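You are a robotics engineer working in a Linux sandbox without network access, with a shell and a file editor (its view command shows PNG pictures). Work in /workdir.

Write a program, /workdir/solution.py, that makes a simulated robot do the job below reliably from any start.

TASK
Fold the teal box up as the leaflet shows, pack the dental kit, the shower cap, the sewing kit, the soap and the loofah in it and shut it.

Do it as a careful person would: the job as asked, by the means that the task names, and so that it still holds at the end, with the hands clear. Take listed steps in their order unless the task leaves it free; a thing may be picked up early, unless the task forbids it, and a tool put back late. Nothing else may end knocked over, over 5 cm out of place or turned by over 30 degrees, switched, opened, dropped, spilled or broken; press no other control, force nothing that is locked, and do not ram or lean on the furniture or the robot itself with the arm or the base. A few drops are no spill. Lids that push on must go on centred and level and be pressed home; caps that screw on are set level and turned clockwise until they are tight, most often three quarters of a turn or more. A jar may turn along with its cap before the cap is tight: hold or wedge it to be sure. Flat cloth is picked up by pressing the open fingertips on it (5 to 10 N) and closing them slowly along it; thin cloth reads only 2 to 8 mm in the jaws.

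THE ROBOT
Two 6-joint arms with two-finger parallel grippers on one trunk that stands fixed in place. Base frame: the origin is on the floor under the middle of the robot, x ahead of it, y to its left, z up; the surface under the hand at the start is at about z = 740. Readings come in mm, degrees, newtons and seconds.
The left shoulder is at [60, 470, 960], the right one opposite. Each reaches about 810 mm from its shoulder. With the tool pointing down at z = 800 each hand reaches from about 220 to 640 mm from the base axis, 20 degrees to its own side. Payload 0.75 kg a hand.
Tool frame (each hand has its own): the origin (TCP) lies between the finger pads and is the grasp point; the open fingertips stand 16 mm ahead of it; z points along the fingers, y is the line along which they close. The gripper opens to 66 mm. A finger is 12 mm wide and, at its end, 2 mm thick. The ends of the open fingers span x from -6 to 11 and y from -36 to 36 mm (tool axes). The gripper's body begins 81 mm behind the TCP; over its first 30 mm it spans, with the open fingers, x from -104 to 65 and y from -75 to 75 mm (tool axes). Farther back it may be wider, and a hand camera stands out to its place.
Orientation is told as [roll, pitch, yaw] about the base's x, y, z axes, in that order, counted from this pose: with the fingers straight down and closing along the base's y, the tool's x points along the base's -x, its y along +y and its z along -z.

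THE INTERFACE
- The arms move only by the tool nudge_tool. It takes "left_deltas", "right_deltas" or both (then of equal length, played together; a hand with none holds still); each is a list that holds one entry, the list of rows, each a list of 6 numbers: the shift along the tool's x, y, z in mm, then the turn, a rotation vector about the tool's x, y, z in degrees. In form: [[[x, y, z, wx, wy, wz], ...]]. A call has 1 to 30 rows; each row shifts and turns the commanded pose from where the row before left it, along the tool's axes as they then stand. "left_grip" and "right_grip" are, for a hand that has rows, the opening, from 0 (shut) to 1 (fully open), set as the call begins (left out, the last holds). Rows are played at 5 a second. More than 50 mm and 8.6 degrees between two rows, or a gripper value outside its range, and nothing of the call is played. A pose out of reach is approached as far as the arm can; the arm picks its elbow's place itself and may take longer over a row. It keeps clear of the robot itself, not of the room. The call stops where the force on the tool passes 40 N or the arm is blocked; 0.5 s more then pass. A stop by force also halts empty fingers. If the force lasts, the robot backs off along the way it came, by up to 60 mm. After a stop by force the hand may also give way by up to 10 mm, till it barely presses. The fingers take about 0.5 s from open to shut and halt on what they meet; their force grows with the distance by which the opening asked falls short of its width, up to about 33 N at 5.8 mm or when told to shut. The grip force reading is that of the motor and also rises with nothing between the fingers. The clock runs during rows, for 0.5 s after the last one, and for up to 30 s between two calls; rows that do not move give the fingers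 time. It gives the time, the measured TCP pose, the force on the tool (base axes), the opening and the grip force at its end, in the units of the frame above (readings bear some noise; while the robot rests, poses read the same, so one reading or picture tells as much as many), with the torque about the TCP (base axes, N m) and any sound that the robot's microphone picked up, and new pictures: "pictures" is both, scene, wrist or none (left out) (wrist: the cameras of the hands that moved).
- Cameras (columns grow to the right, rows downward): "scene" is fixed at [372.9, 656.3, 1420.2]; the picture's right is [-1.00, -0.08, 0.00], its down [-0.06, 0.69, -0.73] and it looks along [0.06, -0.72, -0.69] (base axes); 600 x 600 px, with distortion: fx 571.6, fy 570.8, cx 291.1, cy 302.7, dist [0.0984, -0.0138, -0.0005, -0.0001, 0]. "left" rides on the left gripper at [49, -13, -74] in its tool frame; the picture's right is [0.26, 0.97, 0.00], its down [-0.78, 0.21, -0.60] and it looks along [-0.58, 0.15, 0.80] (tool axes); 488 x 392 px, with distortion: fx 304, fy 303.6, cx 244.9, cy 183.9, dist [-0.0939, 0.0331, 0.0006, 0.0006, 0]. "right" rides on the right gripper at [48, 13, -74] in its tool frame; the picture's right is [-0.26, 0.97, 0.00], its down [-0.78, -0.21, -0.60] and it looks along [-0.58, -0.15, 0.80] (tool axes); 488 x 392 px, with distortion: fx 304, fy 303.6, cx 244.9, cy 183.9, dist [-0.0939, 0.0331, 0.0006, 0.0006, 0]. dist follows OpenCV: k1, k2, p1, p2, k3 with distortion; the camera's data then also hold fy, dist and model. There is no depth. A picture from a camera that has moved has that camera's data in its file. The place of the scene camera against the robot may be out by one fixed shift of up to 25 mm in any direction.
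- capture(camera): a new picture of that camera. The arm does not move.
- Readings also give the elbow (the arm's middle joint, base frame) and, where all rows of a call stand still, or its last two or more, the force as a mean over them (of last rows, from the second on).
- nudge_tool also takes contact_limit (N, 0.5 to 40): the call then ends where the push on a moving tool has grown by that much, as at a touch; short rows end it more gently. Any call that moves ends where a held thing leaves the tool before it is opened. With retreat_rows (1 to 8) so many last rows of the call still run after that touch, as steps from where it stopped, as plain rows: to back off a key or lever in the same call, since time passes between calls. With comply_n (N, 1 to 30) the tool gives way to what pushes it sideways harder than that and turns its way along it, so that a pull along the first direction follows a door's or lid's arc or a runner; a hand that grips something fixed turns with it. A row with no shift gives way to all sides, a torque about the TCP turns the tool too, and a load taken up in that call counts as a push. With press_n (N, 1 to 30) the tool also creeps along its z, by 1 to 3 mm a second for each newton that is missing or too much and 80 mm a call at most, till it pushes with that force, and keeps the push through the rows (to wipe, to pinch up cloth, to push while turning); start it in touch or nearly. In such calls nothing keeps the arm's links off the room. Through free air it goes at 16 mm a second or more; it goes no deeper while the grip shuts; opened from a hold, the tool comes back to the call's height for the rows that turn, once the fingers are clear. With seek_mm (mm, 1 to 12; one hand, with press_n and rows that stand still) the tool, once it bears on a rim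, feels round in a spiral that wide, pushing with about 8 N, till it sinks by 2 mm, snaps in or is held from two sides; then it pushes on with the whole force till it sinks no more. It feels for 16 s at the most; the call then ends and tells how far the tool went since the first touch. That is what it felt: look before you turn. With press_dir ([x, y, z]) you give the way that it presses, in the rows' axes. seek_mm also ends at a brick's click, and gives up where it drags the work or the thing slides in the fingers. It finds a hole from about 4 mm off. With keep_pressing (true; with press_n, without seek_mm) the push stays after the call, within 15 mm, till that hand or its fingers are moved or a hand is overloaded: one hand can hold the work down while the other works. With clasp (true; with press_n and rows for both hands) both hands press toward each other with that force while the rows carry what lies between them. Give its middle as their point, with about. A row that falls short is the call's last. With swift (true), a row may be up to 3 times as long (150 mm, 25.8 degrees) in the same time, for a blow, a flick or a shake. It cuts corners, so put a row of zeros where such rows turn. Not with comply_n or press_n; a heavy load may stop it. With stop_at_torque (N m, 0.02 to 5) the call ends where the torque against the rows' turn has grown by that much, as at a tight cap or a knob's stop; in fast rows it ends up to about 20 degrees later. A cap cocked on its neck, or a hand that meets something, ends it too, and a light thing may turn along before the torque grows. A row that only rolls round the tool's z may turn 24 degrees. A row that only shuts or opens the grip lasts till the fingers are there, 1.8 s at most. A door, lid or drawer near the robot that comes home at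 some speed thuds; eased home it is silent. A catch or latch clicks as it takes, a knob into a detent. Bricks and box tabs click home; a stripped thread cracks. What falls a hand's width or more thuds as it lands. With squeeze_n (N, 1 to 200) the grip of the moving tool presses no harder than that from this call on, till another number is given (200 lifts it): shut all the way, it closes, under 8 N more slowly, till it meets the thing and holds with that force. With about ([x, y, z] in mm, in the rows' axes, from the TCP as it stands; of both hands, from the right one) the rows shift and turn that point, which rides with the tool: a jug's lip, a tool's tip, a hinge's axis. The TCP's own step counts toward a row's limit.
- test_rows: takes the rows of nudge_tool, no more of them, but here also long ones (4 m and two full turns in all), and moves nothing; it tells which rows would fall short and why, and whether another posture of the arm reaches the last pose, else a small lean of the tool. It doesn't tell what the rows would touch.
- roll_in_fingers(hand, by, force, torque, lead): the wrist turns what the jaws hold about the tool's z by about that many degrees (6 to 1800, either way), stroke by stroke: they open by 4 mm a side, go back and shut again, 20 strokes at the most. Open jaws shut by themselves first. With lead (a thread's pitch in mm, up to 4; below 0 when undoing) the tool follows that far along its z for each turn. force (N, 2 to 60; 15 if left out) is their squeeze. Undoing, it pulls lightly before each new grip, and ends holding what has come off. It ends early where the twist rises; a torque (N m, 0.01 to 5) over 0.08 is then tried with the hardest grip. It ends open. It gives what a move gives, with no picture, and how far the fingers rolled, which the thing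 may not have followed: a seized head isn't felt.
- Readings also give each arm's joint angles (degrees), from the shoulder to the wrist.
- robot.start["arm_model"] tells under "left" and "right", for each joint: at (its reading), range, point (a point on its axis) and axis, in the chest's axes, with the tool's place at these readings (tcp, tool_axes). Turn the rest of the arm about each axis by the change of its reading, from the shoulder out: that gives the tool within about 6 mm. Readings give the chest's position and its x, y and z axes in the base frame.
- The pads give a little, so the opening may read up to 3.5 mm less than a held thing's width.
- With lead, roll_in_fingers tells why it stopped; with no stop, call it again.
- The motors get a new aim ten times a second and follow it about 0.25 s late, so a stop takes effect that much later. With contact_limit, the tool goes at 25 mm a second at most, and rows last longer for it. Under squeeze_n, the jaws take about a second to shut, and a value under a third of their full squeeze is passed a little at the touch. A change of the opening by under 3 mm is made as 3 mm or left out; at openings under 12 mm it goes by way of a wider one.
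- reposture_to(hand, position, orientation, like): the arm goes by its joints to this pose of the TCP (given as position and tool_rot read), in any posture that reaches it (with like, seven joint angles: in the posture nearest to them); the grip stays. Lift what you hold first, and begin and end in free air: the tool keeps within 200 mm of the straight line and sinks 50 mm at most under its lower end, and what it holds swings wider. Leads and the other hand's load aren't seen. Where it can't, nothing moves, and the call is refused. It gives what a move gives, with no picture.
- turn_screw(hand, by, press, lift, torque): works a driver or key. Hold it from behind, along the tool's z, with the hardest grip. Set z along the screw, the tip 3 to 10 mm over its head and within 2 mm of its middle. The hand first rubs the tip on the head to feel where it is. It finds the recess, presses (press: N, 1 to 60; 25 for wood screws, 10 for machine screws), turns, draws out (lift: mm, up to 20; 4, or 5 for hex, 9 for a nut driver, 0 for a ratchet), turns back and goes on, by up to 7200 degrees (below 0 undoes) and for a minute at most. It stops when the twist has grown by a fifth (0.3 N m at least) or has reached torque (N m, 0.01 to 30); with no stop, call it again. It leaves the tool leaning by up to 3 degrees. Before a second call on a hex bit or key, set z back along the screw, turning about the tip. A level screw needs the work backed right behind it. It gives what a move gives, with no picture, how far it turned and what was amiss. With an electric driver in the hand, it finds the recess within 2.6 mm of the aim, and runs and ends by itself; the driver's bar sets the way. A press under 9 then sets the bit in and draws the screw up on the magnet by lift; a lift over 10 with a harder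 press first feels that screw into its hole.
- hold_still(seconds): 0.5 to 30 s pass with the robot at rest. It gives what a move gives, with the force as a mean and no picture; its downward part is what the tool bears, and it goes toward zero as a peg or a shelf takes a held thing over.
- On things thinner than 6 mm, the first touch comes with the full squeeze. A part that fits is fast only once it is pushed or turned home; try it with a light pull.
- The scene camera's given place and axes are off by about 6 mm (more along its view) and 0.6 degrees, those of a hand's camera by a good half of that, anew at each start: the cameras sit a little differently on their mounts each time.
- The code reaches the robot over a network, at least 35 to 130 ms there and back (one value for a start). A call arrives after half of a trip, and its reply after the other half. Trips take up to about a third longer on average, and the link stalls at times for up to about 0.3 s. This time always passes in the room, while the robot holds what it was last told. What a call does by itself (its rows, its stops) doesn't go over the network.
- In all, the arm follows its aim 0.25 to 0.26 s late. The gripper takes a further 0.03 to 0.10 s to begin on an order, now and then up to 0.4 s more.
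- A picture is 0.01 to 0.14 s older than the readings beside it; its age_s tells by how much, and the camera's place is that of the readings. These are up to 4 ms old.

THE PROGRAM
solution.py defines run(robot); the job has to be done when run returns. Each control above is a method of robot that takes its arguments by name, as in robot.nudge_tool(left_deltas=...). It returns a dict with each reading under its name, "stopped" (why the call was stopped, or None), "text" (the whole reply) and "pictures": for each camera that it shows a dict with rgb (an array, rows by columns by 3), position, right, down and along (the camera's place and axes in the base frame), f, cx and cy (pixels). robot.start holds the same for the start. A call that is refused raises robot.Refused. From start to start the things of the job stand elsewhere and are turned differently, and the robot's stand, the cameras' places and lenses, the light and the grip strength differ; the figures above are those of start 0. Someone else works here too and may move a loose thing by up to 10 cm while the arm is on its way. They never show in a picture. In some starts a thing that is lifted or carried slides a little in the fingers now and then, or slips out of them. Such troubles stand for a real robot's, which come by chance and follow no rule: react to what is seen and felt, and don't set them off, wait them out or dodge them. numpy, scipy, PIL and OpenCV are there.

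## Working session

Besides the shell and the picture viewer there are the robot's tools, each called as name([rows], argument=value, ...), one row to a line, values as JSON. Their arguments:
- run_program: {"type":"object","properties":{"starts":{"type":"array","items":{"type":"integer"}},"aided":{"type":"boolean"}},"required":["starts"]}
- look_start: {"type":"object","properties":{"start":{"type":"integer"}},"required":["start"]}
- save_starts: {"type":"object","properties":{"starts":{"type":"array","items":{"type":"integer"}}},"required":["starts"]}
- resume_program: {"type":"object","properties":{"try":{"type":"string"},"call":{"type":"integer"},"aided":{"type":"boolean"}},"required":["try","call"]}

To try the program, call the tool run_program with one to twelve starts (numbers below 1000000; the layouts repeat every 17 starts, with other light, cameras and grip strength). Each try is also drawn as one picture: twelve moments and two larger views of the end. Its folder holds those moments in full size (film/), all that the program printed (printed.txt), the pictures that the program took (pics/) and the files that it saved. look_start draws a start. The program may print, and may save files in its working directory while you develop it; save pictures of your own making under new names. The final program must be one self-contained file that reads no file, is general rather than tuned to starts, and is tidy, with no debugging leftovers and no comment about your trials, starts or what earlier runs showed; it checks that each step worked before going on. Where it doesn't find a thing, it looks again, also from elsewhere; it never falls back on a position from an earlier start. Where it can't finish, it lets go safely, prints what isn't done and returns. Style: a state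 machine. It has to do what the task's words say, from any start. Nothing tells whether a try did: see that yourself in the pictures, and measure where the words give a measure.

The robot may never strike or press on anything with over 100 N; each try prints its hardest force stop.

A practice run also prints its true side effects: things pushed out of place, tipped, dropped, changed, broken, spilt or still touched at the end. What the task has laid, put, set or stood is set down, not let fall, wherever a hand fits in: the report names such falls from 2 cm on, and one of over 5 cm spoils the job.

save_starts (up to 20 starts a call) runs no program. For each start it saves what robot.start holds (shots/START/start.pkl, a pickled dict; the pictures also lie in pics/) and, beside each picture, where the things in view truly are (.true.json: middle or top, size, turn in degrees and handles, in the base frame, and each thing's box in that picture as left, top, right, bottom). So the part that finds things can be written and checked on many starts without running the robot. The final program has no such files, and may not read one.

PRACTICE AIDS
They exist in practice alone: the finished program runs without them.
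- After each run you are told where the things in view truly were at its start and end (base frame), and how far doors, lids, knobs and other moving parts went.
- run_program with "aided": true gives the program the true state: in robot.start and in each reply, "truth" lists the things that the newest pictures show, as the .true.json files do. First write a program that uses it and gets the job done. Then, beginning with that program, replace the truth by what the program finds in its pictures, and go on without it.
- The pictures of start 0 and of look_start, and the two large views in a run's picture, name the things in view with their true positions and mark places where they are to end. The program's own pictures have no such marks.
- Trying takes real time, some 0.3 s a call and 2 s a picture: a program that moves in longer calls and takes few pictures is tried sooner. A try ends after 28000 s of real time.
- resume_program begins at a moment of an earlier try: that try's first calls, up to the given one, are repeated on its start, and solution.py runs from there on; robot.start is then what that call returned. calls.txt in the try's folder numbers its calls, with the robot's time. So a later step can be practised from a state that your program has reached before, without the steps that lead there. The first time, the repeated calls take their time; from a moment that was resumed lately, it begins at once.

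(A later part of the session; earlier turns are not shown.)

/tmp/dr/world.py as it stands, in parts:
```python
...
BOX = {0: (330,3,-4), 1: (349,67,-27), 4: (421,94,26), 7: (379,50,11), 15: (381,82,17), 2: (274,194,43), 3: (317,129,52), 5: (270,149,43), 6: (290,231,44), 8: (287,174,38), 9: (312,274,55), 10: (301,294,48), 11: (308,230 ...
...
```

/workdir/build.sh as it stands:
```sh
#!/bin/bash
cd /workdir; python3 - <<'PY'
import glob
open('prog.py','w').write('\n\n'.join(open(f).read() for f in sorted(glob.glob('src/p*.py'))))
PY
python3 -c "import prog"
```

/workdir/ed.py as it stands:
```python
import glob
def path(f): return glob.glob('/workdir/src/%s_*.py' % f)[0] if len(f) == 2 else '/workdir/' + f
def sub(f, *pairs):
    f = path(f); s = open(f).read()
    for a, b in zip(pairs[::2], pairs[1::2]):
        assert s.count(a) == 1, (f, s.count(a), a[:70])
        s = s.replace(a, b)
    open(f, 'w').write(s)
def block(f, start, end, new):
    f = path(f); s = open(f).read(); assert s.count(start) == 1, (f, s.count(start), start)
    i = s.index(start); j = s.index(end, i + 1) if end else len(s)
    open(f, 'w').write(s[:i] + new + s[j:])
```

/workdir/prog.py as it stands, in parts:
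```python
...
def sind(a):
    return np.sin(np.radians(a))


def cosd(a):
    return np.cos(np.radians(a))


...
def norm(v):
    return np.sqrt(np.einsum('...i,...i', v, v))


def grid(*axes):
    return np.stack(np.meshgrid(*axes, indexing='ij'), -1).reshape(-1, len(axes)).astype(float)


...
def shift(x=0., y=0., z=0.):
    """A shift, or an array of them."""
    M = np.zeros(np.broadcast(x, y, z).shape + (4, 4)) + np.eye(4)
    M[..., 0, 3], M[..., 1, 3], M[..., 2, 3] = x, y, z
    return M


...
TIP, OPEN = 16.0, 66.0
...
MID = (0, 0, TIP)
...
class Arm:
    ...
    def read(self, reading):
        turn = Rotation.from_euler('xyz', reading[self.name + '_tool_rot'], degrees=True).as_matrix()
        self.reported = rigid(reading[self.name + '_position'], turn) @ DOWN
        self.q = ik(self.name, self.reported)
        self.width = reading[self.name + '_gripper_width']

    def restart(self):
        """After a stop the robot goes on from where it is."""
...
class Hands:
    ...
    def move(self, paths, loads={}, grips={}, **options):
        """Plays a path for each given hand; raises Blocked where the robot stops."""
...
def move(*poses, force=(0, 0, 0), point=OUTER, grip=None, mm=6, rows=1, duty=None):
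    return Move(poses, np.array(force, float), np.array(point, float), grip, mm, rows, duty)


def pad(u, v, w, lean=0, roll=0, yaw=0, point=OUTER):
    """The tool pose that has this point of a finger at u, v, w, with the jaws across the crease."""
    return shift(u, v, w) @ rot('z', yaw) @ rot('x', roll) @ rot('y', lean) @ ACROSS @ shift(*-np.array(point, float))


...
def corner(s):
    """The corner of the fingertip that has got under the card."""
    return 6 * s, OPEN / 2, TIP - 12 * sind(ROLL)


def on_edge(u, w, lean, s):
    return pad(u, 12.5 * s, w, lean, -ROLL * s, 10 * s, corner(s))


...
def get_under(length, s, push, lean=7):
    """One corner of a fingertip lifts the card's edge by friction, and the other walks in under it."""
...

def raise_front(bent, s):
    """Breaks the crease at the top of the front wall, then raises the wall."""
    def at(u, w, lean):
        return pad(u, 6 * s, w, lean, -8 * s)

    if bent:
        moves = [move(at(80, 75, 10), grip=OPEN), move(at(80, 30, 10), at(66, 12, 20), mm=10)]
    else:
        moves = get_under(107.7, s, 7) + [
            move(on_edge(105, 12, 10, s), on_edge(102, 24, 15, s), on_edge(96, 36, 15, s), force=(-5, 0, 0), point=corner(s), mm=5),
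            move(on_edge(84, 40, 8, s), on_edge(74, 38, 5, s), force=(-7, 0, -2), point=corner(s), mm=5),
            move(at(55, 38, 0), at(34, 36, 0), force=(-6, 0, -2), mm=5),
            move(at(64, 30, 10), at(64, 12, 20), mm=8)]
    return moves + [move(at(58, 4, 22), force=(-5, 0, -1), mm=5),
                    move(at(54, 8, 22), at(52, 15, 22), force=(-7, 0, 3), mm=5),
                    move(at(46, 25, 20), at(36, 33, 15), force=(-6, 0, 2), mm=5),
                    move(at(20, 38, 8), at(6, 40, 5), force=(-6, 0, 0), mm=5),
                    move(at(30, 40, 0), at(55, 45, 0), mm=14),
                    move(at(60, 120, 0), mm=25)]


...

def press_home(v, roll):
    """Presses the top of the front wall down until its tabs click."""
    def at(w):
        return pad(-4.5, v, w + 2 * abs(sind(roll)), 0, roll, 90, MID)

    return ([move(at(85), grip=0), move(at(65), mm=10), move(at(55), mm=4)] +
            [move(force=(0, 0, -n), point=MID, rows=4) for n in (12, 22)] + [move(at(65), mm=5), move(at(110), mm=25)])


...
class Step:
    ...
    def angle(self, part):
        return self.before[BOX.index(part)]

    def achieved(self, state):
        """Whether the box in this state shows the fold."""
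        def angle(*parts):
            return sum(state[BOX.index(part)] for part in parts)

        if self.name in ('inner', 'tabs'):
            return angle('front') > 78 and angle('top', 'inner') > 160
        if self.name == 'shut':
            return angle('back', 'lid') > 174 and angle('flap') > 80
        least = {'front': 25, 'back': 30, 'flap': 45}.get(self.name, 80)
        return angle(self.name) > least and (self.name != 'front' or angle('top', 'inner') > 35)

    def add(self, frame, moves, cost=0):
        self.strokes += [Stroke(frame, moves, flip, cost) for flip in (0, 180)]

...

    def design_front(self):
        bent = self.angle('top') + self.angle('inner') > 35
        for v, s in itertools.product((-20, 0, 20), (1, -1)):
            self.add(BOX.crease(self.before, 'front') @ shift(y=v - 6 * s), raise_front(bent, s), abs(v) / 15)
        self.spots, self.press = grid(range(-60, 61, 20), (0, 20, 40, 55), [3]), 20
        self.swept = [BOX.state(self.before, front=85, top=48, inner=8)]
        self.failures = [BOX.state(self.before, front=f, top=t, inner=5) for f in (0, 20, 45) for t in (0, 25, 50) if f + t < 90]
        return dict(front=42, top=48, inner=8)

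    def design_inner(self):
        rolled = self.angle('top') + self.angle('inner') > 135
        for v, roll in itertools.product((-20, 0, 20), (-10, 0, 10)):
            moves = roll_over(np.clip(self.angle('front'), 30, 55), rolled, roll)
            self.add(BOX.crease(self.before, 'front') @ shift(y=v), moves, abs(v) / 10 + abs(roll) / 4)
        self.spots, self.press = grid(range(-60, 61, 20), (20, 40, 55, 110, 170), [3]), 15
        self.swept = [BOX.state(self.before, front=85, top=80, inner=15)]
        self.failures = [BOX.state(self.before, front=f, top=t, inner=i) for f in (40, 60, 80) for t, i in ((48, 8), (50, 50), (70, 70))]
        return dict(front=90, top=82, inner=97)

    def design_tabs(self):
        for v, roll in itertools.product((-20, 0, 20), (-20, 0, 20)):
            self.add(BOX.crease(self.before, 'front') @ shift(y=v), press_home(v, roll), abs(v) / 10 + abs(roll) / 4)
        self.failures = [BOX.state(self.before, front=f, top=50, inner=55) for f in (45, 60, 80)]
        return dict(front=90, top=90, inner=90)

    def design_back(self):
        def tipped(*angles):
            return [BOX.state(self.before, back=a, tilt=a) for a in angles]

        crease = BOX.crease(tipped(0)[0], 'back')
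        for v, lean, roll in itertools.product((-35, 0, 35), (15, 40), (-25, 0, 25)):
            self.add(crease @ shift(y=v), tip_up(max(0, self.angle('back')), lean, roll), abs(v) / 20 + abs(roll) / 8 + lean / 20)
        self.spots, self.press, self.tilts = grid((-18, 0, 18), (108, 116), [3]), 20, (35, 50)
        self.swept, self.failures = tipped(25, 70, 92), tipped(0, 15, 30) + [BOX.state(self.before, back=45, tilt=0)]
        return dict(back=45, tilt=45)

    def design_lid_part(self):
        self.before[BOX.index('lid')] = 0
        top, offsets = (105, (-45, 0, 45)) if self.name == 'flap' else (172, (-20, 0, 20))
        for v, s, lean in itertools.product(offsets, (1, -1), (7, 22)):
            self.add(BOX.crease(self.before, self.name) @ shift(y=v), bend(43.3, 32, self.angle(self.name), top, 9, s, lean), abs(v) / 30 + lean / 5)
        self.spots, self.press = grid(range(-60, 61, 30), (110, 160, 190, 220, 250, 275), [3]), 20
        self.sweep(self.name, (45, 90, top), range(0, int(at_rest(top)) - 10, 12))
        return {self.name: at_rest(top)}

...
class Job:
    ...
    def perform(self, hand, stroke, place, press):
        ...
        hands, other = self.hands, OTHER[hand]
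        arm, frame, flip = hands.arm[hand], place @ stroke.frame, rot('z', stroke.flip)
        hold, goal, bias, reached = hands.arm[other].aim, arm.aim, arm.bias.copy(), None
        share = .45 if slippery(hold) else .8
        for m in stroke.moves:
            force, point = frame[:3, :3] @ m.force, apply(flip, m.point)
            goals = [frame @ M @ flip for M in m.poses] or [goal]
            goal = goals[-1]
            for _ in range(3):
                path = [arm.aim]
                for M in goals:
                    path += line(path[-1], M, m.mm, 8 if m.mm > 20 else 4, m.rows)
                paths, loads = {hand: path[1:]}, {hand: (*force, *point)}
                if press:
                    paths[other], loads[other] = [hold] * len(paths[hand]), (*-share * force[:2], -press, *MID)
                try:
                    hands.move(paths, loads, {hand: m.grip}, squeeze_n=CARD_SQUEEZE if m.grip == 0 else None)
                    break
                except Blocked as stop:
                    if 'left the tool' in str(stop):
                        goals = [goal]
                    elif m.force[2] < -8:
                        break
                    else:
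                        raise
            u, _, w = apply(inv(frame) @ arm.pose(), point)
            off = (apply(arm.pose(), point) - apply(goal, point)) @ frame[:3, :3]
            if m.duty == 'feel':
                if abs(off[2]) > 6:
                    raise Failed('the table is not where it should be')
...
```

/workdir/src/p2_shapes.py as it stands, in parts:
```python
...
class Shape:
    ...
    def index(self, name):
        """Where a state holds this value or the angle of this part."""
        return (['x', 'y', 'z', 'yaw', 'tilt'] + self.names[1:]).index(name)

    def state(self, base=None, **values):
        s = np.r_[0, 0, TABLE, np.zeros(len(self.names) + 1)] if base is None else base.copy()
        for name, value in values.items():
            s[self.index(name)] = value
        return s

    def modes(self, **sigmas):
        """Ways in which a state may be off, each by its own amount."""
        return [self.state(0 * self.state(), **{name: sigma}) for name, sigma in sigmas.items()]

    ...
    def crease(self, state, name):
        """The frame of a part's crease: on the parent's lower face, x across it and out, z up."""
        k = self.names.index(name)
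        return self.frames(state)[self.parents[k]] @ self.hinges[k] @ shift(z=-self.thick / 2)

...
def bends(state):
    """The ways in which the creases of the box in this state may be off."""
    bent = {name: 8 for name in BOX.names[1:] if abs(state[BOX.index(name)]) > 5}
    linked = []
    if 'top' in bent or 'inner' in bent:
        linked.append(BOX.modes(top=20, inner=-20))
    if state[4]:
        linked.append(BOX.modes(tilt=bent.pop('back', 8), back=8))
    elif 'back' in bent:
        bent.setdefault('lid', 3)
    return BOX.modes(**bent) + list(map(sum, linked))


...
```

View /workdir/runs/066_start0/film.png

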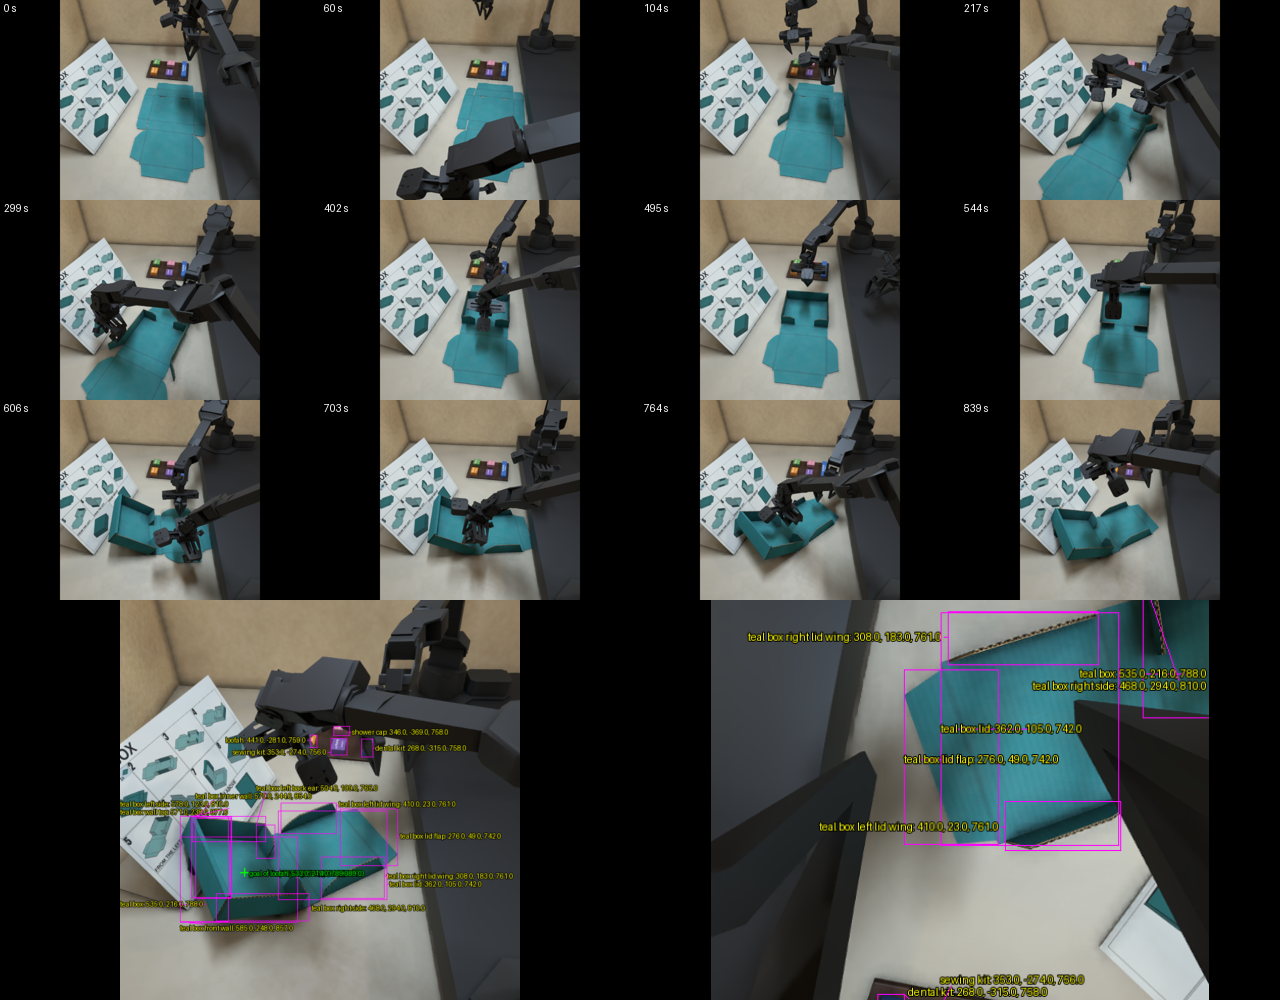

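```bash
cd /workdir && python3 - <<'EOF'
from ed import *
block('p5', "def raise_front(", "def press_home(", '''def raise_front(front, turn, s):
    """Breaks the double crease at the top of the front wall, then raises the wall."""
    def at(u, w, lean):
        return pad(u, 6 * s, w, lean, -8 * s)

    if turn > 25:
        u = max(51 * cosd(front) + 57 * cosd(front + turn), 56) + 14
        moves = [move(at(u, 90, 8), grip=OPEN), move(at(u, 22, 8), at(62, 30, 5), mm=10)]
    else:
        moves = get_under(107.7, s, 7) + [
            move(on_edge(105, 12, 10, s), on_edge(102, 24, 15, s), on_edge(96, 36, 15, s), force=(-5, 0, 0), point=corner(s), mm=5),
            move(on_edge(84, 40, 8, s), on_edge(74, 38, 5, s), force=(-7, 0, -2), point=corner(s), mm=5)]
    return moves + [move(at(55, 37, 0), at(36, 33, 3), force=(-6, 0, -2), mm=5),
                    move(at(27, 28, 8), at(21, 23, 12), force=(-4, 0, -6), mm=4),
                    move(force=(-4, 0, -6), rows=4),
                    move(at(36, 35, 10), at(66, 32, 10), at(66, 12, 20), mm=9),
                    move(at(58, 4, 22), force=(-5, 0, -1), mm=5),
                    move(at(55, 9, 22), at(53, 17, 22), force=(-7, 0, 4), mm=5),
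                    move(at(48, 29, 22), at(40, 40, 22), at(29, 49, 22), force=(-6, 0, 3), mm=5),
                    move(at(50, 40, 18), at(66, 28, 12), mm=12),
                    move(at(70, 110, 12), mm=25)]


def roll_over(front, roll):
    """One finger holds the front wall upright while the other rolls the inner wall over the ears and into the slots."""
    def outer(u, w, lean, opening):
        return pad(u, 0, w, lean, roll, point=(0, opening / 2, TIP))

    def under(angle):
        r = np.interp(angle, (20, 85), (46, 43))
        return outer(r * cosd(angle), 1.5 + r * sind(angle), np.interp(angle, (10, 85), (20, 42)), OPEN)

    def astride(opening, w, lean=0, u=1.5, force=(0, 0, 0), **options):
        return move(outer(u, w, lean, max(opening, 10)), grip=opening, force=force, point=MID, **options)

    start = np.clip(front - 12, 8, 50)
    clear = under(start) @ shift(y=9)
    return [move(clear @ shift(z=-85), grip=OPEN),
            move(clear @ shift(z=-55), mm=10, duty='aim'),
            move(clear, mm=12),
            move(*map(under, np.linspace(start, 85, 7)), force=(-5, 0, 0)),
            *[astride(opening, 44, 42, 3, (-5, 0, 0)) for opening in (59, 52, 45, 39)],
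            astride(39, 43, 24, 2, (-4, 0, -2)),
            astride(39, 37, 4, force=(-2, 0, -6)),
            astride(32, 30, force=(-2, 0, -8), rows=3),
            astride(25, 22, force=(-2, 0, -8), rows=3),
            astride(25, 6, force=(-2, 0, -6), mm=4),
            astride(18, 6, force=(-1, 0, -4), rows=3),
            astride(12, 6, force=(0, 0, -3), rows=3),
            astride(0, 6, rows=3),
            astride(0, 6, 6, rows=4),
            astride(0, 6, -10, rows=8),
            move(rows=2, duty='gripped'),
            move(grip=30, rows=2),
            move(outer(1.5, 20, 0, 10), outer(1.5, 80, 0, 10), mm=20)]


''')
block('p6', "    def design_front(", "    def design_tabs(", '''    def design_front(self):
        for v, s in itertools.product((-12, 0, 12), (1, -1)):
            moves = raise_front(self.angle('front'), self.angle('top') + self.angle('inner'), s)
            self.add(BOX.crease(self.before, 'front') @ shift(y=v - 6 * s), moves, abs(v) / 8)
        self.spots, self.press = grid(range(-60, 61, 20), (0, 20, 40, 55), [3]), 20
        self.swept = [BOX.state(self.before, front=60, top=40, inner=40)]
        self.failures = [BOX.state(self.before, front=f, top=t, inner=t) for f in (0, 25) for t in (0, 12, 25, 40) if f + t < 65]
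        return dict(front=28, top=40, inner=40)

    def design_inner(self):
        for v, roll in itertools.product((-10, 0, 10), (-12, 0, 12)):
            self.add(BOX.crease(self.before, 'front') @ shift(y=v), roll_over(self.angle('front'), roll), abs(v) / 6 + abs(roll) / 4)
        self.spots, self.press = grid(range(-60, 61, 20), (20, 40, 55, 110, 170), [3]), 15
        self.swept = [BOX.state(self.before, front=88, top=40, inner=40)]
        self.failures = [BOX.state(self.before, front=f, top=t, inner=t) for f in (20, 45, 65, 80) for t in (40, 55, 70)]
        return dict(front=90, top=82, inner=97)

''')
sub('p6', "least = {'front': 25, 'back': 30, 'flap': 45}", "least = {'front': 12, 'back': 24, 'flap': 40}", "angle('top', 'inner') > 35)", "angle('top', 'inner') > 55)",
 "        self.spots, self.press = grid(range(-60, 61, 30), (110, 160, 190, 220, 250, 275), [3]), 20\n",
 "        self.spots, self.press = grid(range(-60, 61, 30), (195, 220, 250, 275) + (110, 160) * (self.name != 'flap'), [3]), 20\n",
 "return dict(back=45, tilt=45)", "return dict(back=36, tilt=36)", "tipped(0, 15, 30)", "tipped(0, 12, 24, 48)")
sub('p8', """            for _ in range(3):
                path = [arm.aim]""", """            for _ in range(3):
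                if press:
                    press = max(press - max(hands.arm[other].force - 29, 0), 4)
                path = [arm.aim]""",
"""                    if 'left the tool' in str(stop):
                        goals = [goal]
""", """                    if 'left the tool' in str(stop) or other + ' hand' in str(stop):
                        goals, press = [goal], press and press - 4 * ('force' in str(stop))
""")
sub('p4', "        self.width = reading[self.name + '_gripper_width']\n", "        self.width = reading[self.name + '_gripper_width']\n        self.force = np.linalg.norm(reading[self.name + '_wrist_force'])\n")
sub('p2', "    if 'top' in bent or 'inner' in bent:\n        linked.append(BOX.modes(top=20, inner=-20))\n", "    if 20 < state[BOX.index('top')] + state[BOX.index('inner')] < 140:\n        linked.append(BOX.modes(top=15, inner=-15))\n")
EOF
./build.sh; grep -h -o "stopped in row[^;]*left the tool" runs/066*/out.txt | head -2; cat lay.py | head -40; cat world.py; cat bg.sh
```

```text
stopped in row 4 (right hand): the held thing left the tool
stopped in row 5 (right hand): the held thing left the tool
from prog import *
from world import BOX as BX, BOARD as BD, LEAF, EDGE
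from PIL import Image
K=.33
def px(p): p=np.asarray(p,float); return np.int32(np.stack([(650-p[...,1])*K,(950-p[...,0])*K],-1))
def canvas(n):
    im=np.full((int(1000*K),int(1300*K),3),255,np.uint8)
    cv2.line(im,tuple(map(int,px([172,-700]))),tuple(map(int,px([172,700]))),(0,0,0),1)
    a,d=EDGE[n]; c=np.array([cosd(a),sind(a)])*d; t=np.array([-sind(a),cosd(a)])*900
    cv2.line(im,tuple(map(int,px(c-t))),tuple(map(int,px(c+t))),(200,120,0),1)
    for h in HANDS: cv2.circle(im,tuple(map(int,px(SHOULDER[h][:2]))),int(590*K),(200,200,255),1)
    L=stand(np.array([*LEAF[n][:2],0,LEAF[n][2]])); cv2.polylines(im,[px(apply(L,np.c_[span(210,-96.5,96.5),np.zeros(4)])[:,:2])],True,(0,0,255))
    cv2.polylines(im,[px(apply(L,[[-210,53,0],[210,53,0]])[:,:2])],True,(0,0,255))
    shape(im,BOARD,BOARD.state(x=BD[n][0],y=BD[n][1],yaw=BD[n][2]),(120,60,0))
    cv2.putText(im,str(n),(5,20),0,.6,(0,0,0)); return im
def shape(im,S,st,col):
    for F,o in zip(S.frames(st),S.outlines): cv2.polylines(im,[px(apply(F,np.c_[o,np.zeros(len(o))])[:,:2])],True,col)
def save(ims,cols=4,out='v/a.png'):
    while len(ims)%cols: ims.append(ims[0]*0+255)
    Image.fromarray(np.vstack([np.hstack(ims[i:i+cols]) for i in range(0,len(ims),cols)])).save(out)
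if __name__=='__main__':
    ims=[]
    for n in range(17):
        im=canvas(n); shape(im,BOX,BOX.state(x=BX[n][0],y=BX[n][1],yaw=BX[n][2]),(0,150,150)); ims.append(im)
    save(ims)
import pickle
LEAF = pickle.load(open('/workdir/leaflets.pkl', 'rb'))
BOARD = {0: (359,-322,85), 1: (309,-355,158), 2: (530,-71,-25), 3: (545,-130,-136), 4: (501,-302,-2), 5: (542,-89,-137), 6: (501,-42,142), 7: (425,-362,101), 8: (530,-60,-54), 9: (540,5,-68), 10: (580,-50,31), 11: (560,-110,-139), 12: (580,55,133), 13: (595,-5,-32), 14: (545,-10,-19), 15: (475,-355,-118), 16: (551,-56,-68)}
BOX = {0: (330,3,-4), 1: (349,67,-27), 4: (421,94,26), 7: (379,50,11), 15: (381,82,17), 2: (274,194,43), 3: (317,129,52), 5: (270,149,43), 6: (290,231,44), 8: (287,174,38), 9: (312,274,55), 10: (301,294,48), 11: (308,230,29), 12: (296,210,80), 13: (307,138,56), 14: (302,229,54), 16: (304,206,80)}
EDGE = {s: (0, 190) if s in (0, 1, 4, 7, 15) else (45, 310 / 2 ** .5) for s in range(17)}
#!/bin/bash
# bg.sh layouts... : dream in the background from a frozen copy; results in /workdir/dream.txt
mkdir -p /tmp/dr && cp /workdir/{prog,dream,fake,world}.py /workdir/layouts.pkl /tmp/dr/ && cd /tmp/dr || exit 1
export OMP_NUM_THREADS=1 OPENBLAS_NUM_THREADS=1
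nohup nice -n 19 python3 dream.py "$@" > /workdir/dream.txt 2>&1 &
```

```bash
cd /workdir && python3 lay.py; cat t1.py; cat dream.txt
```

```text
import pickle,time,devjob
from prog import *
for f in ('063_start4/job275','063_start7/job280'):
    d=pickle.load(open(f'runs/{f}.pkl','rb')); t=time.time()
    s=Step('back',d['box']); print(len(s.holds), len(s.strokes), time.time()-t)
    p=d['room'].suits(s,stand(d['box'])); print(d['box'][:5], p and (p.score,p.margin,p.hand,p.stroke.cost,p.stroke.frame[:3,3],p.hold))
    rows=grid(range(300,580,40),range(-200,260,40),range(-30,70,20))
    for yaw in range(-30,70,20):
        print(yaw)
        print('\n'.join(' '.join('%3s'%(lambda p:(p.hand[0]+'%d'%p.margin) if p else '.')(d['room'].plan(s,places_of(np.array([x,y,yaw])),12,False)) for y in range(-200,260,40)) for x in range(320,540,40)))
    break
1 drag:l0 ->[292 20 -27  0] r:R28 ->[404 196 13  0] l:L18 rfe:L25 lfe:L28 rbe:L28 lbe:L28 ->[356 52 -7  0] f:R28 i:R28 t:R28 b:L28 ->[500 -28 43 47] rw:L28 lw:R22 f:L23 ->[324 100 -17  0] de~ de sh se so lo s:L28 | DONE sim 740 calls 388 pics 159 cpu 123 low 17
3 r:L28 ->[372 180 72  0] l:R23 ->[372 180 72  0] board[ 58 -105] push:r15 left1 rfe:L20 ->[404 52 42  0] lfe:R28 rbe:L28 lbe:R22 ->[356 36 22  0] f:R28 i:R28 t:R28 ->[340  4  2  0] b:L28 ->[ 484 -108  22  47] rw:L28 lw:R28 f:L28 TROUBLE(no place for the fold shut) | FAIL sim 532 calls 301 pics 119 cpu 141 low 20
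4 r:L28 l:R27 lfe:R28 rbe:L28 ->[372 100 146  0] rfe:L28 lbe:R25 f:L28 i:L28 t:L28 ->[452 36 36  0] b:L20 ->[548 -44 46 47] rw:L28 lw:R28 f:L23 ->[324 36 -14  0] de~ de sh se so lo s:L28 | DONE sim 708 calls 374 pics 156 cpu 113 low 20
5 r:L28 ->[356 212 83  0] l:R16 ->[356 212 83  0] board[ 63 -102] push:r30 left1 TROUBLE(no place for the fold right_front_ear) | FAIL sim 110 calls 66 pics 23 cpu 49 low 15
6 r:L28 ->[290 231 44  0] board[ 73 -95] push:r30 left1 ->[388 164 24  0] l:R28 rfe:L28 lfe:R15 rbe:L28 ->[372 84 -6  0] lbe:L28 f:R21 i:R27 t:L28 b:L28 ->[500 -44 44 47] rw:L28 lw:R18 f:L28 ->[404 196 24  0] board[-73 94] push:r30 left1 de~ de sh~ sh se so~ so lo~ lo s:L28 | DONE sim 822 calls 432 pics 176 cpu 108 low 15
8 r:L28 ->[372 196 88  0] l:R28 ->[372 244 38  0] rfe:L22 rbe:L27 ->[372 244 38  0] board[ 55 -106] push:r30 left1 ->[372 84  8  0] lfe:R28 lbe:L18 f:R28 i:R28 t:L28 b:L28 ->[548 -60 48 47] rw:L28 lw:R28 f:L23 ->[404 180 28  0] board[-55 106] push:r15 left1 TROUBLE(no way to pack the dental kit) | FAIL sim 582 calls 319 pics 126 cpu 130 low 13
9 r:L17 ->[312 274 55  0] board[ 21 -118] push:l30 left1 ->[404 180 85  0] l:R28 rfe:L28 lfe:L19 rbe:L17 ->[340 116 155  0] lbe:R20 f:L26 i:L28 t:L28 ->[484 84 35  0] b:L19 ->[532 -12 45 47] rw:L28 lw:R28 f:L28 TROUBLE(no place for the fold shut) | FAIL sim 551 calls 300 pics 114 cpu 133 low 1
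10 r:L19 ->[388 244 148  0] l:L28 rfe:L28 lfe:L28 lbe:L15 ->[420 180 138  0] rbe:L28 f:L23 i:L28 t:L28 ->[388 116 18  0] b:L28 ->[532 20 48 47] rw:L28 lw:R28 f:L28 ->[420 180 28  0] TROUBLE(no way to pack the dental kit) | FAIL sim 543 calls 292 pics 118 cpu 124 low 16
11 r:L27 ->[388 180 89  0] l:R28 rfe:L26 lfe:L21 rbe:L26 ->[388 180 89  0] board[ 61 -103] push:r30 left1 ->[388  4 149  0] lbe:R28 f:L28 i:L28 t:L28 ->[452  4 29  0] b:L19 ->[ 516 -140  29  47] rw:L28 lw:R28 f:L28 ->[436 212 29  0] board[-61 103] push:r30 left1 de~ de sh~ sh se~ se so lo s:L28 | DONE sim 825 calls 429 pics 177 cpu 135 low 19
15 r:L27 l:R12 lfe:R28 rbe:L28 ->[340 20 -23  0] rfe:R28 lbe:L28 f:R28 i:R28 t:R28 b:L28 ->[ 516 -124  27  47] rw:L28 lw:R28 f:L28 ->[356  4 -53  0] de sh se so lo s:L28 | DONE sim 663 calls 357 pics 147 cpu 90 low 12
16 r:L28 ->[388 196 90  0] l:R25 rfe:L20 lfe:L20 rbe:L20 ->[404 228 50  0] lbe:L23 ->[404 228 50  0] board[ 81 -89] push:r30 left0 ->[356 68 10  0] f:R28 i:R28 t:R28 b:L21 ->[ 532 -124  30  47] rw:L28 lw:R28 f:L28 ->[356 116 10  0] board[-81 88] push:r52 left0 TROUBLE(no way to pack the dental kit) | FAIL sim 562 calls 314 pics 126 cpu 114 low 18
```

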